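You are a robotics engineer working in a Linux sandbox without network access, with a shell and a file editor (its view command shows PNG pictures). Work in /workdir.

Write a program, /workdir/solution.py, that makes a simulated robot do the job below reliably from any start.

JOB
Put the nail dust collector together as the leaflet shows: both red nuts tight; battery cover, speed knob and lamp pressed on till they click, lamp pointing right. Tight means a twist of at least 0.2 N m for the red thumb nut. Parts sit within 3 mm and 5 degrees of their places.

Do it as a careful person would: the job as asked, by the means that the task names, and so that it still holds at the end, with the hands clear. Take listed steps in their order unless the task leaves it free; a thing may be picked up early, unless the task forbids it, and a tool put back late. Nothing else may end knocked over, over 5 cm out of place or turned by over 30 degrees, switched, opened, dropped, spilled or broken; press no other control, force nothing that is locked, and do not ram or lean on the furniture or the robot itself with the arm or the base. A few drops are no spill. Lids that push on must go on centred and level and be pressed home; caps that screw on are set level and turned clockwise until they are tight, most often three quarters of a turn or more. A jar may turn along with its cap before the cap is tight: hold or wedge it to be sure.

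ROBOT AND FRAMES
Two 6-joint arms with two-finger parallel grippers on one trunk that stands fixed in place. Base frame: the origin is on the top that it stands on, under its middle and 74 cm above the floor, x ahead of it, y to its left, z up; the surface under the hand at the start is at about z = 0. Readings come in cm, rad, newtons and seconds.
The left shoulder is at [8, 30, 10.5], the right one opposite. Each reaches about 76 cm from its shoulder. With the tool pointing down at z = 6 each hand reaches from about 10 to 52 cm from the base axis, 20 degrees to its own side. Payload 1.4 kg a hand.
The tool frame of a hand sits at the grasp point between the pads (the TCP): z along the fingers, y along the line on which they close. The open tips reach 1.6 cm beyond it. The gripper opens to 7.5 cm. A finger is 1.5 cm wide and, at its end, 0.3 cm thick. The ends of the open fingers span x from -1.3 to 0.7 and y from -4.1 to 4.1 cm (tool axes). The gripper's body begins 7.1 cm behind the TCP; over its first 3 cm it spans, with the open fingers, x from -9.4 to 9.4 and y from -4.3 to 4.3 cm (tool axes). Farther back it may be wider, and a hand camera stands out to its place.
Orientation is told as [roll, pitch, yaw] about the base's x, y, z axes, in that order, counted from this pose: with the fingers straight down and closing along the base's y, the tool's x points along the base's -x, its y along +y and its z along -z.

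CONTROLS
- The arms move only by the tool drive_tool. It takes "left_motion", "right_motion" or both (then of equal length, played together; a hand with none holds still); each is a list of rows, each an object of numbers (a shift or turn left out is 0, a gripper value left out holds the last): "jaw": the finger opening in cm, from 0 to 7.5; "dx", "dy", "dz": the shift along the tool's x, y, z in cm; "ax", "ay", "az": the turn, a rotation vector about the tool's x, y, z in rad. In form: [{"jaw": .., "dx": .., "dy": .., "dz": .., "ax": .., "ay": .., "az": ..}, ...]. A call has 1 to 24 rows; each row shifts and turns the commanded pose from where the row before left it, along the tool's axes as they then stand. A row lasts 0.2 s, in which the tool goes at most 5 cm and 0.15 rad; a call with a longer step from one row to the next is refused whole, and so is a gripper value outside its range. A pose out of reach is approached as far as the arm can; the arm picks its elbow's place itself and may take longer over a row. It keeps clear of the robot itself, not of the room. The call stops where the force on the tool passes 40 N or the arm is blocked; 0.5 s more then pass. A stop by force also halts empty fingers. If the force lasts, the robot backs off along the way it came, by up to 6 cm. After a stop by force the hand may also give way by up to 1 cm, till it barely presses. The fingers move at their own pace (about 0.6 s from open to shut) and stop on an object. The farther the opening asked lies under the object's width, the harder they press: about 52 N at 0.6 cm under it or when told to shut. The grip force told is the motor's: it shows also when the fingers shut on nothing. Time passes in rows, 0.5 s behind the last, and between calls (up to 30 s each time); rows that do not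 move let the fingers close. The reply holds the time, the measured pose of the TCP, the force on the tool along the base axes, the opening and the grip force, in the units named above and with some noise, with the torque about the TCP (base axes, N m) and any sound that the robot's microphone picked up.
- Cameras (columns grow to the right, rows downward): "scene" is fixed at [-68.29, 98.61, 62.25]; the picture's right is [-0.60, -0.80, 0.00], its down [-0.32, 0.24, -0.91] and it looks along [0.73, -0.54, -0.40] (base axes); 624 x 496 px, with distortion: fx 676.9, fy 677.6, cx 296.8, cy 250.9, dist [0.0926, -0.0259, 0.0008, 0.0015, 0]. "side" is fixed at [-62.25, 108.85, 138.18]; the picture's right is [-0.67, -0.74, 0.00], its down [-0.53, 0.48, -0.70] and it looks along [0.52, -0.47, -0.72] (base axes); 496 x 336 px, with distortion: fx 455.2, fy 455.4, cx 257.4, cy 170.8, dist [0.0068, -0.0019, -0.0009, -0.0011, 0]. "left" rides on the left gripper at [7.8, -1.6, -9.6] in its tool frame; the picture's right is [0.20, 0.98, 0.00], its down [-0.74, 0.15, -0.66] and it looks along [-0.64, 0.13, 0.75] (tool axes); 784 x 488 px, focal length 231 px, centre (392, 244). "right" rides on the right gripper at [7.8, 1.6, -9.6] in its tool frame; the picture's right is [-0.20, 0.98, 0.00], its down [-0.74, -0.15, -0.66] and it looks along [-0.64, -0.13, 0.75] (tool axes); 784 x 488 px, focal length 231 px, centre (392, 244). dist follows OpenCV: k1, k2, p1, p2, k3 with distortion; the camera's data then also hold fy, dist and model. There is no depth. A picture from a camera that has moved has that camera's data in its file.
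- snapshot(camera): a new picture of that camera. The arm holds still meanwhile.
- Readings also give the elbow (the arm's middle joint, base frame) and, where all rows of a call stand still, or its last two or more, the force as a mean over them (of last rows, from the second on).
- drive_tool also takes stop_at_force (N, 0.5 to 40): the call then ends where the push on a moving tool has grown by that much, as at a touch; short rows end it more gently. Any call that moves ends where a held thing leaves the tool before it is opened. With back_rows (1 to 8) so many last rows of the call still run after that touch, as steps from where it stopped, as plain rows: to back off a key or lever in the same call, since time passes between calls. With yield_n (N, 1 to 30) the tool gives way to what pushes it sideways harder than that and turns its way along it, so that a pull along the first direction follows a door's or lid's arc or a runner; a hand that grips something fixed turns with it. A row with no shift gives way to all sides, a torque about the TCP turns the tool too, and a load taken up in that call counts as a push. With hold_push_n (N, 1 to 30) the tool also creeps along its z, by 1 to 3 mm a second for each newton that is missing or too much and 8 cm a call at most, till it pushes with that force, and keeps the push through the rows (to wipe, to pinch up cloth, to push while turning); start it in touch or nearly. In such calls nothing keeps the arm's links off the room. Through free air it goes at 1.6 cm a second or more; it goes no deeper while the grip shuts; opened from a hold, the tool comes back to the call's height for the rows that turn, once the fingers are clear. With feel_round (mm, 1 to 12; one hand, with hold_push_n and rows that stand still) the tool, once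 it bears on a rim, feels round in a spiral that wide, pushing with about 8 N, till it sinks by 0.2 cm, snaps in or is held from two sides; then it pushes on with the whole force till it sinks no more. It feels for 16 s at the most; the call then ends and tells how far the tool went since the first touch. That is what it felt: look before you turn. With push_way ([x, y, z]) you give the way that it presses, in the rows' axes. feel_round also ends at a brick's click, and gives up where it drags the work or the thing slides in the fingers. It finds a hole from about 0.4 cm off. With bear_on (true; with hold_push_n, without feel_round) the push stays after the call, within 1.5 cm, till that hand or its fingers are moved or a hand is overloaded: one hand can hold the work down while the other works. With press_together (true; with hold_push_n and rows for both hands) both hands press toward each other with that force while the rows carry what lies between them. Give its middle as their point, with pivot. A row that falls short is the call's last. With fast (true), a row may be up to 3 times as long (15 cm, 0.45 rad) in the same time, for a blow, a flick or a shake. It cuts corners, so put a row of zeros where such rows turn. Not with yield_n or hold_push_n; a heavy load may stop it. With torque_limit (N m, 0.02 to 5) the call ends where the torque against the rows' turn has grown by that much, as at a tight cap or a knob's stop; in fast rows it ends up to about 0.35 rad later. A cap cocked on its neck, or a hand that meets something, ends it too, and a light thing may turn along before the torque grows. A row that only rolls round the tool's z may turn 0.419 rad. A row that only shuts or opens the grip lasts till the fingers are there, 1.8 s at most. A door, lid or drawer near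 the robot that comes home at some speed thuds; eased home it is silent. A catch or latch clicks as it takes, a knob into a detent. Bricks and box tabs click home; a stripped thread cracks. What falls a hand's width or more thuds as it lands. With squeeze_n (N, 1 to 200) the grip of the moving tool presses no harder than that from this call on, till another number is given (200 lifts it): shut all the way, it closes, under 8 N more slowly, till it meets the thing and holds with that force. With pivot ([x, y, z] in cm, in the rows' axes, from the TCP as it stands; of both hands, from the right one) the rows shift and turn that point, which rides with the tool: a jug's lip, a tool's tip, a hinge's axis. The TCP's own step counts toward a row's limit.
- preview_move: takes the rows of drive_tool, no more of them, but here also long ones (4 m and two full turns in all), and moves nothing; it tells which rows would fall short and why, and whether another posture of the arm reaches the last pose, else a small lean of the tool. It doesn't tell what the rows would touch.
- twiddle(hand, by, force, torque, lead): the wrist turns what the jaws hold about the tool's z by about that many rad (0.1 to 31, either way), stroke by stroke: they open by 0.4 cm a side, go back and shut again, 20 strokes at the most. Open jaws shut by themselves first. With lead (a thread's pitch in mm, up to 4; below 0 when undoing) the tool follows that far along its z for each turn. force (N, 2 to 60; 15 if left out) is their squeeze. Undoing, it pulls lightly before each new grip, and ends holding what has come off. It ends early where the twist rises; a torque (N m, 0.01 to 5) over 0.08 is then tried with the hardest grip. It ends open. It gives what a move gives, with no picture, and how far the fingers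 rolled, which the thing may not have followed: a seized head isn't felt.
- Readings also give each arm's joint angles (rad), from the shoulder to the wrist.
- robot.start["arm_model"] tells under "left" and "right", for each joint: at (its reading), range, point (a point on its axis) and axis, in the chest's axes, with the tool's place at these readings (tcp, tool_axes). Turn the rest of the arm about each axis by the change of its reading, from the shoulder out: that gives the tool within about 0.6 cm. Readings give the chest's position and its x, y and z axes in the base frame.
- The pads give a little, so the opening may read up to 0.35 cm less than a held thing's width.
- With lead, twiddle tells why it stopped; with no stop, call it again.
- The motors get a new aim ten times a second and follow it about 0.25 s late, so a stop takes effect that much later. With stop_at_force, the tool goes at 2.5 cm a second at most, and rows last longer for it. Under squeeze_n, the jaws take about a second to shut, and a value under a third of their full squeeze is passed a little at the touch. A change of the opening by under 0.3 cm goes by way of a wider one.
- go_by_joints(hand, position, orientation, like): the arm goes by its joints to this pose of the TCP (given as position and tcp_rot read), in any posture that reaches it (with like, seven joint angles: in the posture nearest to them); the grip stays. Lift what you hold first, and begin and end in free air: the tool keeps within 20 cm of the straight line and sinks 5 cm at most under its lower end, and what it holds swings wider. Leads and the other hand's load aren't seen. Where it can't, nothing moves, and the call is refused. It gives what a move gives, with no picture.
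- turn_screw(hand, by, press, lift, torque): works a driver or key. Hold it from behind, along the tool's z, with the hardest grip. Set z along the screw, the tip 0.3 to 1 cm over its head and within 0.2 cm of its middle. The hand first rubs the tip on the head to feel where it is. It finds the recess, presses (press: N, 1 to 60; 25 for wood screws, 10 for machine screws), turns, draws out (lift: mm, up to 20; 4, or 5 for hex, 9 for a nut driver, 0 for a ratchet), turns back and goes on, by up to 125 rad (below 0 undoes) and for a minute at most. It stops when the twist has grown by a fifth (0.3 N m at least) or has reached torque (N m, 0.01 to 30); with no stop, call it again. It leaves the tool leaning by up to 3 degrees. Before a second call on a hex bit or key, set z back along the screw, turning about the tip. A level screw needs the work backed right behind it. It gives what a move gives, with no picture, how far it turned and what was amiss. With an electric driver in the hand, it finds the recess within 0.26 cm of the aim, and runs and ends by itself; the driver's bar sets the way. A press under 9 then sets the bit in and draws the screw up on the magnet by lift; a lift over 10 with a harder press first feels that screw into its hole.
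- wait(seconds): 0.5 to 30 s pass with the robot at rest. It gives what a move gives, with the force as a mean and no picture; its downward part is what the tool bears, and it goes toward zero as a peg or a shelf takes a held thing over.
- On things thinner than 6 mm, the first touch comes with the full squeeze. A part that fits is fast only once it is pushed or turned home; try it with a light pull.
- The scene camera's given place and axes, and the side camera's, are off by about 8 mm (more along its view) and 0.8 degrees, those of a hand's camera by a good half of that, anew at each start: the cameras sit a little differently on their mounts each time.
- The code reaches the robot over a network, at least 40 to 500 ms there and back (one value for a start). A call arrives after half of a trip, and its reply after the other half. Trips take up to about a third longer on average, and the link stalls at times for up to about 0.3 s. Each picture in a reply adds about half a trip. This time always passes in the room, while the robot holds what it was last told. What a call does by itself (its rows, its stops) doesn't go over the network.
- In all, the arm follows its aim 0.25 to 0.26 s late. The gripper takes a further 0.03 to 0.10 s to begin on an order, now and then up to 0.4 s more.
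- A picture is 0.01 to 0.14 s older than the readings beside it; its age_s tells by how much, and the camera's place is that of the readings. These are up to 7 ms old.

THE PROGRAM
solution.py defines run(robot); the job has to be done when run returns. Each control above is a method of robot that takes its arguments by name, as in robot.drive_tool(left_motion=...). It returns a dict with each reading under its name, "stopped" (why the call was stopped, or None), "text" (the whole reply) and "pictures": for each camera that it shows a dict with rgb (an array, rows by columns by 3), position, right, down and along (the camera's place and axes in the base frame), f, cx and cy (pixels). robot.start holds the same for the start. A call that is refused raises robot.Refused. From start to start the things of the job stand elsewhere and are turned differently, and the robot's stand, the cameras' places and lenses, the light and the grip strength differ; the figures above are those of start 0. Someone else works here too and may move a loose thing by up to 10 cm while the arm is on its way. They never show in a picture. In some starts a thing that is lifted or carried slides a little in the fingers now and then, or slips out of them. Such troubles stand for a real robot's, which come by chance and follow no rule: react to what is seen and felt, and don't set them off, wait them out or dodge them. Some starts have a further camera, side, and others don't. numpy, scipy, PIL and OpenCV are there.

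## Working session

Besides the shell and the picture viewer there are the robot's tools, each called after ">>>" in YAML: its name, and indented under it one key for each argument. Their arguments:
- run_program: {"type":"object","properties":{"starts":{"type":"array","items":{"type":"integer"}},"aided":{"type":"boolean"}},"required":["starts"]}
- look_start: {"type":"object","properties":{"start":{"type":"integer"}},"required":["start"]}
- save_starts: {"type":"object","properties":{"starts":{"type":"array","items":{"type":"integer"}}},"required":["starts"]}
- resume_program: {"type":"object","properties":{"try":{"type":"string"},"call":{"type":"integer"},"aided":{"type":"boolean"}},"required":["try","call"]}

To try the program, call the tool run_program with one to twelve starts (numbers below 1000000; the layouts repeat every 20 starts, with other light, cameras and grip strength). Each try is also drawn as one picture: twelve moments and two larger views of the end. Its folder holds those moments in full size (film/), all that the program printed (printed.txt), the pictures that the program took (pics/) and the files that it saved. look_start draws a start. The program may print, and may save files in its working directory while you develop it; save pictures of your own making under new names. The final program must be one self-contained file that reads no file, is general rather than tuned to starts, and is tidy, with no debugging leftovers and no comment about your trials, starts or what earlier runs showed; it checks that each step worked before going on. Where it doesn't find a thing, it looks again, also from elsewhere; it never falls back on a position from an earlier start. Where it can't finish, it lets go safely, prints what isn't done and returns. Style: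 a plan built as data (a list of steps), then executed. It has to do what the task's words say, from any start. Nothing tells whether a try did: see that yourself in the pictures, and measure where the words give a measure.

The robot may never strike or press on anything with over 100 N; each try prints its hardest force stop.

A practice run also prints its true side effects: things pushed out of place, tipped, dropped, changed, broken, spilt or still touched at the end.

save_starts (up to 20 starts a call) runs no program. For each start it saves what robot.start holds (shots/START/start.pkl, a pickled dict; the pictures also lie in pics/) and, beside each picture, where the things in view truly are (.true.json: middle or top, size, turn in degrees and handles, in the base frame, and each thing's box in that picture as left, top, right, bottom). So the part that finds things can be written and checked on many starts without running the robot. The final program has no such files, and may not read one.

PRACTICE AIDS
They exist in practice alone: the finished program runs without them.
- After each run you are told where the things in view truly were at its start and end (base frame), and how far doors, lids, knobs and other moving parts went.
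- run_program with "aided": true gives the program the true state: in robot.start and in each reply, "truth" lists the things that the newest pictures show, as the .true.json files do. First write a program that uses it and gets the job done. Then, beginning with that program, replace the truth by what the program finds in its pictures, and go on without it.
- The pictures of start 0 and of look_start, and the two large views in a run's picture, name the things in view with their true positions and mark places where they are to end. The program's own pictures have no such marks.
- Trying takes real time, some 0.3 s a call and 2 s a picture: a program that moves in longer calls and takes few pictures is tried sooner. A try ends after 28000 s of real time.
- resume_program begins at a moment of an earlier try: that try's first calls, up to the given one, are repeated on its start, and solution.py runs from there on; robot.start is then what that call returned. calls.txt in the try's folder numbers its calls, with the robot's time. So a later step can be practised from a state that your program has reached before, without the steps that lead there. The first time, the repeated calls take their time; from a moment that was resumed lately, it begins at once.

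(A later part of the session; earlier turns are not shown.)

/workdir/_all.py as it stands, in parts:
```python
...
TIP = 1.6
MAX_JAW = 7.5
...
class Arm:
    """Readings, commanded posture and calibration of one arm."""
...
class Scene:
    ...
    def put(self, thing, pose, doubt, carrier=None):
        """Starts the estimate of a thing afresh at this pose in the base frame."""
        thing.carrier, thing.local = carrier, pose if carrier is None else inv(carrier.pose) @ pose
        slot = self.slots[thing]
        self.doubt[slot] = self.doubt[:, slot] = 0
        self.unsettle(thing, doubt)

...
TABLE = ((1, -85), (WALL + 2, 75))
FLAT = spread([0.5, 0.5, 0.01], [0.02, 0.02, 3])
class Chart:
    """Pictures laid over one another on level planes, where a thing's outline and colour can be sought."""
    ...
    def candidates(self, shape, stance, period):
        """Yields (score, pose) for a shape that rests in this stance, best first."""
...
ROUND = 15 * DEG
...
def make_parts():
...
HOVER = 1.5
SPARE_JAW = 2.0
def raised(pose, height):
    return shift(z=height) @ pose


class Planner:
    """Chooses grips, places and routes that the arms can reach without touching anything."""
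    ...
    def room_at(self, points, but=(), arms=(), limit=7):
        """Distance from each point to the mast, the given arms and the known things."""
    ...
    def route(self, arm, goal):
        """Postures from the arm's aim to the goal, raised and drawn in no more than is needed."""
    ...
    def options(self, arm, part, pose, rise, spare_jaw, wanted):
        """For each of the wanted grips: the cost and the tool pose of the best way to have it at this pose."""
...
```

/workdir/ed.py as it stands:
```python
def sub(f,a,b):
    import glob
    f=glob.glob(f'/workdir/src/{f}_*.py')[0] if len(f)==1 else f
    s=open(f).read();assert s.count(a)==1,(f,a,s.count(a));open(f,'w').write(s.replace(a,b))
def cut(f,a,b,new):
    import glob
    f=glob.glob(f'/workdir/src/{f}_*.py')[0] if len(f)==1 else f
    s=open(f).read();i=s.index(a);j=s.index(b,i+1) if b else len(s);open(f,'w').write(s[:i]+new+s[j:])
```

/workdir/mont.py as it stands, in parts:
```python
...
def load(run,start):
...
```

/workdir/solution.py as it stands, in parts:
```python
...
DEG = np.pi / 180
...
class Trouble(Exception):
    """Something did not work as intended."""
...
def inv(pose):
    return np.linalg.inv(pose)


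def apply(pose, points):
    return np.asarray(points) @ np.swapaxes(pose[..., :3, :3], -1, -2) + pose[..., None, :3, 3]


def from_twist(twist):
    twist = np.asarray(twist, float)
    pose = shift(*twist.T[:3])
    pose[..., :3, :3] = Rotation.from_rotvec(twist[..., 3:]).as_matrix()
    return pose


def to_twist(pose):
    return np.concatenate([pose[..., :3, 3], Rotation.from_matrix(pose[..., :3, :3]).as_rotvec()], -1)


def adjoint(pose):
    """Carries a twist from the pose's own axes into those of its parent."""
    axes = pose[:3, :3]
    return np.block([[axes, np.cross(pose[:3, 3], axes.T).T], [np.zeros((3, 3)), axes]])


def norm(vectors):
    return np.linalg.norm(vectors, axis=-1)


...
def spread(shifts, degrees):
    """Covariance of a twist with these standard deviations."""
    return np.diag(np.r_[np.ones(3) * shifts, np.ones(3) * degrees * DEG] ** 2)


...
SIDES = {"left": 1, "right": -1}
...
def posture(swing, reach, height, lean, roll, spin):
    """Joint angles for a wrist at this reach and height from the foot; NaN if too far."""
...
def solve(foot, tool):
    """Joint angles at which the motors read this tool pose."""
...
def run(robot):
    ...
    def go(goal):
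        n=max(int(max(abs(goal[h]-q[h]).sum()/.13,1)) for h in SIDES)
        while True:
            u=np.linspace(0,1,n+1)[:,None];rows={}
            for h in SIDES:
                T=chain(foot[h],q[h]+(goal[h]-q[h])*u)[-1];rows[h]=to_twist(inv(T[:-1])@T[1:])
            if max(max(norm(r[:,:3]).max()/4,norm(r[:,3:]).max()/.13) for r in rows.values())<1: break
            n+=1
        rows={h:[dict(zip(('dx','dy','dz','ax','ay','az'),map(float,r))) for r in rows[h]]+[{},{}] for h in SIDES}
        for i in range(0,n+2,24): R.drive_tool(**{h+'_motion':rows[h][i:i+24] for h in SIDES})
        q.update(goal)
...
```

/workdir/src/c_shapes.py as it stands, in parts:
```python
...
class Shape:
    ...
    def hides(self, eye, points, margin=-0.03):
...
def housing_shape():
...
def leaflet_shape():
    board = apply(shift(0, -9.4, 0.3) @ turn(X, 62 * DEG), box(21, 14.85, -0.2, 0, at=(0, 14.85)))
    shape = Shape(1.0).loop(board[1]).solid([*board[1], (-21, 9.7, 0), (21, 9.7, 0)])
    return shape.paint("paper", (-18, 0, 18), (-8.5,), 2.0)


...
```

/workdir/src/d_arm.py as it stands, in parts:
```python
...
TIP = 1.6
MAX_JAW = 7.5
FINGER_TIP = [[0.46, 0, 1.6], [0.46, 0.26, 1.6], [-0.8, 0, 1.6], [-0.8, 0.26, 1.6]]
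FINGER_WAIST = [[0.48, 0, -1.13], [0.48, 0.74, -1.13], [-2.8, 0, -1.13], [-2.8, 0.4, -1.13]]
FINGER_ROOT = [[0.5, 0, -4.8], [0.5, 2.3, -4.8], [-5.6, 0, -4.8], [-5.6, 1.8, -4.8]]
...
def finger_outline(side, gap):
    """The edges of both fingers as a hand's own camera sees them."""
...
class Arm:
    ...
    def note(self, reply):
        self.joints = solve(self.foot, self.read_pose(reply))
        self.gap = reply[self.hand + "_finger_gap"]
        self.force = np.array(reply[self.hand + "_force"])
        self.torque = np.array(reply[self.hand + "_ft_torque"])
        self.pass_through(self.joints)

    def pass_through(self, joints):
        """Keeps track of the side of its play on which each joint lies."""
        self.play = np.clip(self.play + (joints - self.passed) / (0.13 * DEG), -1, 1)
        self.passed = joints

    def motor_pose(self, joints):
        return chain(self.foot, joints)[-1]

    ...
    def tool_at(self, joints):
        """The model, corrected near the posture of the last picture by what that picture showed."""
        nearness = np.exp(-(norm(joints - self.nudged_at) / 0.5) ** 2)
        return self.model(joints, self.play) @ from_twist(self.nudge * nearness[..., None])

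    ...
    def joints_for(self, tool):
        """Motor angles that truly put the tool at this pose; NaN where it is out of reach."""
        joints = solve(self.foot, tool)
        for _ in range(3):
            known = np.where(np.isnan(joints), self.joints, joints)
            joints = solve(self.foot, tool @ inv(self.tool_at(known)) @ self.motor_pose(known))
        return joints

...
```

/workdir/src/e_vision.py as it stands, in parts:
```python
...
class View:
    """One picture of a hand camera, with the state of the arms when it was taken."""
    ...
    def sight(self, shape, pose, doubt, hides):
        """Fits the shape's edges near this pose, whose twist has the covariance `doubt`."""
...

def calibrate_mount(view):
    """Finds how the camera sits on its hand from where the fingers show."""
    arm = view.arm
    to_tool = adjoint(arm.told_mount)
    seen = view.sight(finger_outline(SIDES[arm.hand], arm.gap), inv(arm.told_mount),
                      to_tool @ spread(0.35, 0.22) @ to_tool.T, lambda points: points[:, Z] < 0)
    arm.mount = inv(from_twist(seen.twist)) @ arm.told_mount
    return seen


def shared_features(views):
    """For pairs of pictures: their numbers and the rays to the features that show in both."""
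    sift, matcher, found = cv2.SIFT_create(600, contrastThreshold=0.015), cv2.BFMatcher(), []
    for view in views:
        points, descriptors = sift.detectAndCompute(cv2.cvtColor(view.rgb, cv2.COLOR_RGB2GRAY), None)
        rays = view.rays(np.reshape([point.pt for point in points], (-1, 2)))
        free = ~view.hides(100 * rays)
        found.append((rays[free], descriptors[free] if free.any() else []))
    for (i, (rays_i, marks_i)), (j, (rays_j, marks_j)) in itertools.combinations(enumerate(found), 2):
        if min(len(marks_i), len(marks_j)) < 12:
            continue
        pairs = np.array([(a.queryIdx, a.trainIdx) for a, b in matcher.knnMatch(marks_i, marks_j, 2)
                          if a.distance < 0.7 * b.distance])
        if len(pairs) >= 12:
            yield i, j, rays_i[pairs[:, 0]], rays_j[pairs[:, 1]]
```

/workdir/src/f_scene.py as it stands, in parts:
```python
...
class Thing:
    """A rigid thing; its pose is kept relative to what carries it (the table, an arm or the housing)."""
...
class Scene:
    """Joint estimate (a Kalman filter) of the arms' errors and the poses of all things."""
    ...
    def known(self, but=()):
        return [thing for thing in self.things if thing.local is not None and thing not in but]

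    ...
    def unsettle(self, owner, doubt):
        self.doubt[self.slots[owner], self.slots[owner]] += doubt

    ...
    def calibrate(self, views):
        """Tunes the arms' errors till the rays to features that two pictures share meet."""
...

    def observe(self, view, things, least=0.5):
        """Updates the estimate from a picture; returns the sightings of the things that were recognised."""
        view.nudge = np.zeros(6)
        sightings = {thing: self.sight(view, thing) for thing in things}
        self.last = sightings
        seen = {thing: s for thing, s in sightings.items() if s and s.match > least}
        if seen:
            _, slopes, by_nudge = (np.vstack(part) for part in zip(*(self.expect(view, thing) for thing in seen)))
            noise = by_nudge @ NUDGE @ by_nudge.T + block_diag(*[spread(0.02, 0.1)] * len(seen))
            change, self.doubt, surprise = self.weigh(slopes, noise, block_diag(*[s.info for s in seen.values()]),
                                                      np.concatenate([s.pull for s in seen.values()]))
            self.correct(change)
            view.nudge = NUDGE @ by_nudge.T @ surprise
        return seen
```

```bash
cd /workdir && cat > src/j_driver.py <<'EOF'
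# ---------------------------------------------------------------- moving

ROW_KEYS = ("dx", "dy", "dz", "ax", "ay", "az")
ROWS_PER_CALL = 24


class Driver:
    """Turns wished-for postures into calls to the robot and keeps the arms' readings current."""

    def __init__(self, robot, arms):
        self.robot, self.arms = robot, arms

    def call(self, control, **arguments):
        try:
            reply = getattr(self.robot, control)(**arguments)
        except self.robot.Refused as refusal:
            raise Trouble("%s was refused: %s" % (control, refusal)) from refusal
        for arm in self.arms:
            arm.note(reply)
        return reply

    def picture(self, arm):
        return View(arm, self.robot.snapshot(camera=arm.hand)["pictures"][arm.hand], self.arms)

    def follow(self, ways, pace=1.0, jaw=None, still=0, **options):
        """Leads each arm from its aim through its postures, easing in and out; returns the last reply."""
        timed = {}
        for arm, postures in ways.items():
            knots = np.vstack([arm.aim, postures])
            if np.isnan(knots).any():
                raise Trouble("a pose is out of the %s arm's reach" % arm.hand)
            dense = np.vstack([knots[0], *np.linspace(knots[:-1], knots[1:], 11, axis=1)[:, 1:]])
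            tools = arm.motor_pose(dense)
            steps = to_twist(inv(tools[:-1]) @ tools[1:])
            rows = np.max([norm(steps[:, :3]) / 4, norm(steps[:, 3:]) / 0.14, abs(np.diff(dense, axis=0)).max(1) / 0.16], 0)
            timed[arm] = dense, np.r_[0, np.cumsum(rows / pace + 1e-9)]
        count = int(np.ceil(max(clock[-1] for _, clock in timed.values())))
        shares = np.cumsum([0, 0.5] + [1] * (count - 1) + [0.5, 0.2] if count > 1 else [0, 1])
        motions, passed = {}, {}
        for arm, (dense, clock) in timed.items():
            passed[arm] = np.transpose([np.interp(shares / shares[-1] * clock[-1], clock, joint) for joint in dense.T])
            tools = arm.motor_pose(passed[arm])
            motions[arm] = [dict(zip(ROW_KEYS, row)) for row in to_twist(inv(tools[:-1]) @ tools[1:]).tolist()] + [{}] * still
            if jaw is not None:
                motions[arm][0]["jaw"] = float(jaw)
        for first in range(0, len(shares) - 1 + still, ROWS_PER_CALL):
            for arm in ways:
                for arm.aim in passed[arm][first:first + ROWS_PER_CALL + 1]:
                    arm.pass_through(np.clip(arm.passed, arm.aim - STICKING, arm.aim + STICKING))
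            reply = self.call("drive_tool", **options,
                              **{arm.hand + "_motion": rows[first:first + ROWS_PER_CALL] for arm, rows in motions.items()})
            if reply["stopped"]:
                for arm in ways:
                    arm.aim = arm.joints
                break
        return reply

    def move(self, ways, **options):
        """The same through free air, where any stop is trouble."""
        reply = self.follow(ways, **options)
        for arm in ways:
            arm.aim = np.clip(arm.aim, arm.joints - 2 * STICKING, arm.joints + 2 * STICKING)
        if reply["stopped"]:
            raise Trouble(reply["stopped"])
        return reply

    @staticmethod
    def line(arm, tool):
        """Postures along the straight line from the arm's aim to this true pose."""
        start = arm.tool_at(arm.aim)
        return arm.joints_for(start @ from_twist(np.linspace(0, 1, 7)[1:, None] * to_twist(inv(start) @ tool)))

    def glide(self, arm, tool, pace=0.4, **options):
        return self.move({arm: self.line(arm, tool)}, pace=pace, **options)

    def settle(self, arm, tool, points, tolerance, tries=8):
        """Corrects for the joints' friction till these points (tool axes) lie where the pose puts them."""
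        wanted = arm.joints_for(tool)
        for _ in range(tries):
            miss = (apply(arm.pose, points) - apply(tool, points)) * [1, 1, 0.5]
            if norm(miss).max() < tolerance:
                return True
            aim = arm.aim + 0.8 * (wanted - arm.joints)
            self.move({arm: np.clip(aim, wanted - 1.5 * STICKING, wanted + 1.5 * STICKING)})
        return False


EOF
python - <<'EOF'
from ed import *
sub('d','MAX_JAW = 7.5\n','MAX_JAW = 7.5\nSTICKING = 0.35 * DEG\n')
EOF
cat > src/k_job.py <<'EOF'
# ---------------------------------------------------------------- the job

SURVEY = ([(0, 30, 29, 0.3, 0, 0), (-1.1, 22, 26, 0.15, 0, 0)]
          + [(swing, 20, 31, 0.4, -0.55, 1.57) for swing in (-1.3, -0.65, 0, 0.65, 1.3)]
          + [(1.1, 22, 26, 0.15, 0, 0)]
          + [(swing, 34, 31, 0.42, 0.55, -1.57) for swing in (1.4, 0.8, 0.2, -0.4, -1.0)])


class Job:
    """The skills that the plan's steps are made of."""

    def __init__(self, robot):
        self.arms = [Arm(hand, robot.start) for hand in SIDES]
        self.housing, self.leaflet = Thing("housing", housing_shape()), Thing("leaflet", leaflet_shape())
        self.parts = {part.name: part for part in make_parts()}
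        self.scene = Scene(self.arms, [self.housing, self.leaflet, *self.parts.values()])
        self.planner, self.driver = Planner(self.scene), Driver(robot, self.arms)

    # Looking

    def survey(self):
        self.driver.move({arm: posture(arm.aim[0], 34, 29, 0.35, *arm.aim[4:]) for arm in self.arms})
        views = []
        for stop in SURVEY:
            self.driver.move({arm: posture(*stop) for arm in self.arms}, still=1)
            views += [self.driver.picture(arm) for arm in self.arms]
        for arm in self.arms:
            calibrate_mount([view for view in views if view.arm is arm])
        self.scene.calibrate(views)
        for things in ([self.housing], [self.leaflet], self.parts.values()):
            self.find(things, views)
            for view in views:
                self.scene.observe(view, self.scene.known())
        self.driver.move({arm: posture(SIDES[arm.hand] * 0.9, 22, 27, 0.2, 0, 0) for arm in self.arms})

    def find(self, things, views, area=TABLE):
        chart = Chart(views, [(thing.shape, thing.pose) for thing in self.scene.known(things)], area)
        for thing in things:
            thing.local, rated = None, []
            doubt = FLAT + (thing is self.leaflet) * spread([2, 0, 0], 0)
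            free = (pose for _, pose in chart.candidates(thing.shape, np.eye(4), thing.period)
                    if self.planner.room_at(apply(pose, thing.shape.spots), [thing]).min() > 0)
            for pose in itertools.islice(free, 3):
                self.scene.put(thing, pose, doubt)
                rated.append((self.scene.rate(thing, views), pose))
            rating, pose = max(rated, key=lambda pair: pair[0], default=(0, None))
            thing.local = pose if rating > 0.3 else None

    def look(self, arm, things):
        view = self.driver.picture(arm)
        seen = self.scene.observe(view, things)
        arm.nudge, arm.nudged_at = view.nudge, view.joints
        return seen

    # Handling

    def travel(self, arm, joints, **options):
        self.driver.move({arm: self.planner.route(arm, joints)}, **options)

    def park(self, arm):
        self.travel(arm, posture(SIDES[arm.hand] * 0.9, 22, 27, 0.2, 0, 0))

    def jaws(self, arm, opening, **options):
        return self.driver.call("drive_tool", **{arm.hand + "_motion": [{"jaw": float(opening)}]}, **options)

    def pick(self, arm, part, tool):
        grip = inv(part.pose) @ tool
        rise = min(part.height - part.grip_height, 2.6) + HOVER
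        self.travel(arm, arm.joints_for(raised(tool, rise)), jaw=MAX_JAW)
        self.scene.unsettle(part, spread([0.3, 0.3, 0], [0, 0, 2 * (part.period > ROUND)]))
        if part not in self.look(arm, self.scene.known([self.leaflet])):
            raise Trouble("the %s is not where it was" % part.name)
        self.driver.glide(arm, raised(part.pose @ grip, 0.15), jaw=min(part.width + SPARE_JAW, MAX_JAW))
        self.look(arm, self.scene.known([self.leaflet]))
        self.driver.settle(arm, part.pose @ grip, [(0, 0, TIP)], 0.08)
        self.jaws(arm, 0)
        self.scene.put(part, part.pose, spread([0.15, 0.15, 0.05], 1), arm)
        self.look(arm, [part])
        self.driver.glide(arm, raised(arm.pose, 2.5))

EOF
python - <<'EOF'
from ed import *
cut('e','def calibrate_mount','def shared_features','''def calibrate_mount(views):
    """Finds how a camera sits on its hand from where the fingers show in its pictures."""
    arm = views[0].arm
    outline, to_tool = finger_outline(SIDES[arm.hand], arm.gap), adjoint(arm.told_mount)
    doubt = to_tool @ spread(0.35, 0.22) @ to_tool.T
    sightings = [view.sight(outline, inv(arm.told_mount), doubt, lambda points: points[:, Z] < 0) for view in views]
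    best = sorted(sightings, key=lambda sighting: sighting.match)[len(views) // 3:]
    twist = np.linalg.solve(sum(s.info for s in best) / 3 + inv(doubt), sum(s.pull for s in best) / 3)
    arm.mount = inv(from_twist(twist)) @ arm.told_mount


''')
sub('f','    def observe(','''    def rate(self, thing, views):
        """How well a thing's edges and colour fit in the pictures that show it best."""
        bodies = [(other.shape, other.pose) for other in self.known([thing])]

        def showing(view):
            points = apply(inv(view.camera) @ thing.pose, thing.shape.points[::len(thing.shape.points) // 25])
            return np.mean(~view.hides(points, bodies)) ** 2 / norm(points).mean()

        sightings = [self.sight(view, thing) for view in sorted(views, key=showing)[-4:]]
        return np.mean([s.match * s.tint for s in sightings if s] or 0)

    def observe(''')
EOF
cat > dev_rec.py <<'EOF'


import pickle as _pk, time as _tm, traceback as _tb, os as _os, sys as _sys, types as _ty
cv2.setNumThreads(1)
np.set_printoptions(precision=2,suppress=True,linewidth=220,floatmode='fixed',sign=' ')
_U=np.array([1,1,1,DEG,DEG,DEG])
class _P(_pk.Pickler):
    def persistent_id(s,o):
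        if isinstance(o,Rec): return 'robot'
        if isinstance(o,(type,_ty.FunctionType)) and o.__module__==Rec.__module__ and globals().get(o.__name__) is o: return o.__name__
class _L(_pk.Unpickler):
    def persistent_load(s,k): return s.robot if k=='robot' else globals()[k]
def save_state(job,name):
    with open(name+'.pkl','wb') as f: _P(f).dump(job)
    print('STATE',name,'call',job.driver.robot.n)
def load_state(path,robot):
    l=_L(open(path,'rb'));l.robot=robot;return l.load()
class Rec:
    """dev wrapper: records calls"""
    def __init__(s,robot): s._r=robot; s.start=robot.start; s.Refused=robot.Refused; s.n=0; s.truth=None; s.f=open('log.pkl','wb'); _pk.dump(s.start,s.f)
    def __getattr__(s,name):
        if name.startswith('_'): raise AttributeError(name)
        def f(**k):
            s.n+=1
            try: o=getattr(s._r,name)(**k)
            except s.Refused as e: _pk.dump((name,k,str(e)),s.f); print('REFUSED',e); raise
            _pk.dump((name,k,o),s.f);s.f.flush();s.truth=o.get('truth') or s.truth
            if name!='snapshot':
                h=k.get('hand') or ('left' if 'left_motion' in k else 'right')
                std=('_position:','_tcp_rot:','_force:','_ft_torque:','_finger_gap:','_joint angles:','_elbow:','chest ','joints allow')
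                extra=[l for l in o['text'].split('\n') if not l.startswith('t:') and not any(x in l for x in std)]
                print(f"  #{s.n} t{o['t']} {h[0]}",np.array(o[h+'_position']),'F',o[h+'_force'],o[h+'_ft_torque'],'g',o[h+'_finger_gap'],o[h+'_gripper_force'],{a:b for a,b in k.items() if 'motion' not in a} or '',o['stopped'] or '',extra or '')
            return o
        return f
_look=Job.look
def _dev_look(s,arm,*a,**k):
    before={t:t.pose for t in s.scene.known()}
    pic=s.driver.picture
    keep=[]
    s.driver.picture=lambda arm:(keep.append(pic(arm)),keep[-1])[1]
    try: r=_look(s,arm,*a,**k)
    finally: del s.driver.picture
    n=s.driver.robot.n;v=keep[-1]
    print(f' look #{n}','nudge',v.nudge/_U,'|'.join(f" {t.name.split()[-1]} {x.match:.2f}/{x.tint:.2f}/{x.length:.0f}"+(str(to_twist(inv(before[t])@t.pose)/_U) if t in before and t.local is not None and (t.carrier is arm or norm((before[t]-t.pose)[:3,3])>.05) else '') for t,x in s.scene.last.items() if x))
    with open('looks.pkl','ab') as f: _pk.dump(dict(n=n,hand=arm.hand,camera=v.camera,tool=v.tool,joints=v.joints,play=v.play,gap=arm.gap,poses={t.name:t.pose for t in s.scene.known()},held=[t.name for t in s.scene.known() if t.carrier is arm],jpg=cv2.imencode('.png',v.rgb[:,:,::-1])[1],truth=s.driver.robot.truth),f)
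    return r
Job.look=_dev_look
def true_rel(job,name):
    T=job.driver.robot.truth or []
    print('  TRUE',[(t['name'],t['centre'],t['yaw'],t['tilt'],t['foot_top_z'],{k:v for k,v in t.items() if k not in('name','centre','yaw','tilt','foot_top_z','size','box')} or '') for t in T if name.split()[-1] in t['name'] or 'housing' in t['name']])
EOF
cat > x1.py <<'EOF'
def run(robot):
    R=Rec(robot);job=Job(R);t=_tm.process_time()
    job.survey();print('cpu',_tm.process_time()-t)
    for th in job.scene.things: print(th.name,None if th.local is None else to_twist(th.pose)/_U)
    save_state(job,'survey')
    part=job.parts['fan'];pl=job.planner;best=[]
    for a in job.arms:
        c1,T1=pl.options(a,part,part.pose,3,2,part.tilts<9);c2,T2=pl.options(a,part,job.housing.pose@part.seat,part.travel+1,.8,part.fit_to_mount);g=(c1+c2).argmin();best.append(((c1+c2)[g],a,T1[g],T2[g]))
    _,arm,T1,T2=min(best,key=lambda b:b[0])
    job.pick(arm,part,T1);job.look(arm,[part]);true_rel(job,'unit')
    job.travel(arm,arm.joints_for(raised(T2,part.travel+1)));job.look(arm,[part,job.housing]);true_rel(job,'unit')
    save_state(job,'fanhover')
    print(' '*2500)
EOF
cat src/*.py dev_rec.py x1.py > solution.py; python -c "import solution"
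```

```text
(no output)
```

>>> run_program:
  starts: [10,18]
  aided: true

```text
start 10: the program ran to its end; ended at 100 s after 58 calls; force stops 0; side effects: dc fan is still touched; picture: runs/008_start10/film.png
truly, at the start (base frame, cm): dust collector housing middle [26.4, -17.9, 4.8], turned -76.0 degrees; fan unit middle [22.1, -44.1, 2.0], turned 178.0 degrees; pleated filter middle [31.1, 12.6, 1.3], turned -168.0 degrees; metal grille middle [57.5, 13.1, 0.9], turned 165.0 degrees; battery pack middle [21.6, -67.6, 1.2], turned 177.0 degrees; dust brush middle [52.3, -65.6, 3.4], turned -10.0 degrees; wrist rest middle [57.0, -55.0, 1.7], turned -17.0 degrees; red thumb nut middle [31.4, -55.0, 0.8], turned 51.0 degrees; red thumb nut middle [47.9, -25.7, 0.8], turned -137.0 degrees; battery cover middle [39.5, -59.5, 0.9], turned -62.0 degrees; speed knob middle [7.4, -47.6, 0.9], turned -156.0 degrees; clip-on lamp middle [24.4, -58.2, 4.9], turned 88.0 degrees
truly, at the end (base frame, cm): dust collector housing middle [26.4, -17.9, 4.8], turned -76.0 degrees; fan unit middle [24.2, -18.5, 5.5], turned -77.0 degrees; pleated filter middle [31.1, 12.6, 1.3], turned -168.0 degrees; metal grille middle [57.5, 13.1, 0.9], turned 165.0 degrees; battery pack middle [21.6, -67.6, 1.2], turned 177.0 degrees; dust brush middle [52.3, -65.6, 3.4], turned -10.0 degrees; wrist rest middle [57.0, -55.0, 1.7], turned -17.0 degrees; red thumb nut middle [31.4, -55.0, 0.8], turned 51.0 degrees; red thumb nut middle [47.9, -25.7, 0.8], turned -137.0 degrees; battery cover middle [39.5, -59.5, 0.9], turned -62.0 degrees; speed knob middle [7.4, -47.6, 0.9], turned -156.0 degrees; clip-on lamp middle [24.4, -58.2, 4.9], turned 88.0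 degrees; folded purple t-shirt middle [26.6, 72.3, 0.9], turned -91.0 degrees; dust collector leaflet middle [62.1, -20.0, 13.3], turned -90.0 degrees

start 18: the program ran to its end; ended at 108 s after 52 calls; force stops 0; side effects: dc fan is still touched; picture: runs/008_start18/film.png
truly, at the start (base frame, cm): dust collector housing middle [27.5, 0.3, 4.8], turned 160.0 degrees; fan unit middle [19.6, -27.4, 2.0], turned -104.0 degrees; pleated filter middle [24.8, 26.8, 1.3], turned -163.0 degrees; metal grille middle [51.2, 34.0, 0.9], turned -8.0 degrees; battery pack middle [17.0, -42.9, 1.2], turned 100.0 degrees; dust brush middle [33.6, -26.0, 3.4], turned -28.0 degrees; wrist rest middle [59.0, -36.7, 1.7], turned -121.0 degrees; red thumb nut middle [34.9, -48.0, 0.8], turned -50.0 degrees; red thumb nut middle [45.7, -23.2, 0.8], turned -1.0 degrees; battery cover middle [43.0, -39.7, 0.9], turned 100.0 degrees; speed knob middle [30.2, -35.9, 0.9], turned 21.0 degrees; clip-on lamp middle [44.0, -53.7, 4.9], turned -99.0 degrees; dust collector leaflet middle [61.5, -0.3, 13.3], turned -93.0 degrees; sealed red polish bottle middle [-17.4, -52.3, 3.6], turned -180.0 degrees; sealed teal polish bottle middle [-17.4, -59.3, 3.6], turned -169.0 degrees
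truly, at the end (base frame, cm): dust collector housing middle [27.5, 0.3, 4.8], turned 160.0 degrees; fan unit middle [28.4, 2.4, 5.4], turned -21.0 degrees; pleated filter middle [24.8, 26.8, 1.3], turned -163.0 degrees; metal grille middle [51.2, 34.0, 0.9], turned -8.0 degrees; battery pack middle [17.0, -42.9, 1.2], turned 100.0 degrees; dust brush middle [33.6, -26.0, 3.4], turned -28.0 degrees; wrist rest middle [59.0, -36.7, 1.7], turned -121.0 degrees; red thumb nut middle [34.9, -48.0, 0.8], turned -50.0 degrees; red thumb nut middle [45.7, -23.2, 0.8], turned -1.0 degrees; battery cover middle [43.0, -39.7, 0.9], turned 100.0 degrees; speed knob middle [30.2, -35.9, 0.9], turned 21.0 degrees; clip-on lamp middle [44.0, -53.7, 4.9], turned -99.0 degrees; dust collector leaflet middle [61.5, -0.3, 13.3], turned -93.0 degrees
```

```bash
cd /workdir; tail -n +15 runs/008_start10/printed.txt | cut -c1-330;  tail -n +30 runs/008_start18/printed.txt | cut -c1-330
```

```text
  #41 t79.5 l [ 19.22  46.62  20.58] F [1.9, 0.7, 0.8] [-0.01, -0.02, 0.02] g 7.5 0.0   
cpu 34.591922251
housing [ 26.11 -17.83  -0.05   0.01  -0.04 -76.71]
leaflet [ 61.44 -20.07   0.04  -0.16   0.12 -90.35]
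filter [30.87 12.41 -0.01  0.01 -0.00 11.38]
grille [ 57.15  12.85   0.03  -0.01   0.02 164.36]
fan [ 21.61 -43.75  -0.01  -0.00  -0.00  -2.38]
battery cover [ 38.81 -59.24   0.00  -0.00   0.00 117.83]
battery [ 20.95 -67.11   0.00   0.00  -0.00 176.36]
brush [ 51.58 -65.45   0.00  -0.00   0.00  -0.15]
wrist rest [ 56.25 -54.82  -0.01   0.01  -0.00 162.77]
speed knob [  7.05 -47.08   0.00   0.00  -0.00   0.11]
first nut [ 30.85 -54.67   0.00   0.00   0.00  -0.29]
second nut [ 47.44 -25.57  -0.00  -0.00   0.00   0.28]
lamp [ 23.76 -59.40  -0.00  -0.00  -0.00  87.84]
STATE survey call 41
  #42 t84.0 r [ 21.13 -45.70   7.65] F [0.0, 1.0, 1.6] [-0.04, 0.04, -0.02] g 7.5 0.1   
 look #43 nudge [ 0.00  0.03 -0.06  0.08  0.11  0.13]  housing 0.90/0.50/270| fan 0.76/0.81/1127| cover 0.93/0.97/190| battery 0.81/0.50/27| brush 0.76/0.90/317| rest 0.85/0.82/189| knob 0.80/0.83/120| lamp 0.59/0.90/157
  #44 t85.9 r [ 21.06 -45.84   4.97] F [0.8, -0.1, 0.1] [0.02, 0.01, 0.01] g 5.6 0.0   
 look #45 nudge [ 0.04  0.02 -0.05  0.13  0.16  0.16]  housing 0.81/0.50/359| fan 0.78/0.76/1191| cover 0.86/0.94/320| brush 0.78/0.92/286| rest 0.81/0.50/151| knob 0.79/0.86/130| lamp 0.66/0.84/47
  #46 t87.2 r [ 21.14 -46.00   4.45] F [3.3, -1.5, 0.1] [0.02, 0.1, -0.05] g 5.6 0.0   
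  #47 t88.1 r [ 21.08 -46.02   4.46] F [1.8, -1.2, -1.0] [-0.03, -0.01, -0.06] g 5.6 0.1   
  #48 t89.0 r [ 21.11 -46.00   4.44] F [1.0, -1.5, 0.4] [0.0, 0.01, 0.0] g 5.6 0.0   
  #49 t89.8 r [ 21.11 -46.00   4.44] F [1.4, -0.7, -0.1] [0.0, 0.02, 0.01] g 5.6 0.0   
  #50 t90.6 r [ 21.08 -45.83   4.48] F [-0.3, 1.2, -0.5] [-0.05, 0.0, 0.02] g 5.6 0.1   
  #51 t91.5 r [ 21.10 -45.87   4.50] F [0.8, 0.9, -0.5] [0.0, 0.04, -0.01] g 5.6 0.1   
  #52 t92.3 r [ 21.15 -45.98   4.52] F [1.1, 0.2, -0.8] [0.01, -0.01, -0.01] g 5.6 0.0   
  #53 t93.9 r [ 21.10 -45.99   4.53] F [0.3, 0.1, -0.1] [-0.02, 0.03, -0.04] g 3.47 51.3   ['left_mean force: [1.29, 0.45, 0.72]', 'right_mean force: [0.94, -0.54, -0.31]']
 look #54 nudge [ 0.00  0.00  0.00  0.00  0.00  0.00]  fan 0.77/0.86/1202[-0.02 -0.04 -0.01  0.02 -0.20  0.25]
  #55 t95.6 r [ 20.95 -46.00   6.63] F [-0.6, 2.6, -3.2] [-0.05, -0.02, -0.04] g 3.47 51.4   
 look #56 nudge [ 0.00  0.00  0.00  0.00  0.00  0.00]  fan 0.73/0.96/1201[-0.00 -0.00  0.00  0.00  0.01  0.01]
  TRUE [('dust collector housing', [26.4, -17.9, 4.8], -76.0, 0, [0.0, 9.6], ''), ('fan unit', [21.9, -44.2, 4.1], 178.0, 0, [2.1, 6.2], '')]
  #57 t100.0 r [ 23.88 -17.13   8.00] F [2.3, -0.2, 0.9] [-0.05, 0.04, -0.01] g 3.47 50.7   
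 look #58 nudge [-0.09 -0.01 -0.05  0.06 -0.09 -0.06]  fan 0.78/0.68/1201[-0.01 -0.13  0.07 -0.12  0.01  0.04]| housing 0.76/0.71/3860
  TRUE [('dust collector housing', [26.4, -17.9, 4.8], -76.0, 0, [0.0, 9.6], ''), ('fan unit', [24.2, -18.5, 5.6], -77.0, 0, [3.5, 7.6], '')]
STATE fanhover call 58
                                                                                                                                                                                                                                                                                                                                          
STATE survey call 41
  #42 t94.7 r [ 19.86 -27.06   7.53] F [2.3, -2.2, 2.2] [0.0, 0.07, 0.07] g 7.5 0.0   
 look #43 nudge [-0.01 -0.04  0.01 -0.20 -0.14 -0.10]  housing 0.82/0.50/247| fan 0.75/0.81/1248[-0.07  0.09 -0.00 -0.00  0.00  0.26]| cover 0.74/0.93/109| battery 0.71/0.72/60| knob 0.86/0.88/101| nut 0.65/0.86/88
  #44 t97.0 r [ 19.77 -26.90   5.00] F [-0.1, -1.1, 1.0] [-0.03, 0.02, 0.0] g 5.6 0.0   
 look #45 nudge [-0.01  0.01 -0.00  0.20 -0.08 -0.23]  housing 0.77/0.50/171| fan 0.78/0.82/1299| cover 0.87/0.50/19| battery 0.52/0.58/68| knob 0.84/0.91/105
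  #46 t98.8 r [ 19.82 -26.90   4.71] F [0.5, -0.7, 1.3] [-0.01, 0.01, 0.03] g 5.6 0.0   
  #47 t100.6 r [ 19.77 -26.94   4.62] F [1.1, 0.4, 1.5] [-0.01, -0.03, 0.02] g 3.48 59.1   ['left_mean force: [1.11, 0.43, 0.9]', 'right_mean force: [0.92, -0.3, 1.28]']
 look #48 nudge [ 0.00  0.00  0.00  0.00  0.00  0.00]  fan 0.79/0.78/1295[-0.02  0.03 -0.05  0.20  0.24 -0.24]
  #49 t102.9 r [ 19.58 -26.96   6.91] F [-0.5, -0.7, -2.1] [-0.01, -0.03, 0.02] g 3.48 58.5   
 look #50 nudge [ 0.00  0.00  0.00  0.00  0.00  0.00]  fan 0.81/0.75/1286[-0.00 -0.00 -0.01  0.01  0.04 -0.02]
  TRUE [('dust collector housing', [27.5, 0.3, 4.8], 160.0, 0, [0.0, 9.6], ''), ('fan unit', [19.5, -27.4, 4.3], -104.0, 0, [2.2, 6.3], '')]
  #51 t107.9 r [ 27.48   4.38   8.60] F [3.8, 5.8, 0.6] [-0.06, 0.05, -0.05] g 3.48 59.4   
 look #52 nudge [ 0.11 -0.02  0.01 -0.02  0.09 -0.10]  fan 0.78/0.63/1292[ 0.03  0.25 -0.03  0.12 -0.09  0.08]| housing 0.77/0.40/2528
  TRUE [('dust collector housing', [27.5, 0.3, 4.8], 160.0, 0, [0.0, 9.6], ''), ('fan unit', [28.4, 2.4, 5.4], -21.0, 0, [3.4, 7.5], '')]
STATE fanhover call 52
                                                                                                                                                                                                                                                                                                                                          
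```

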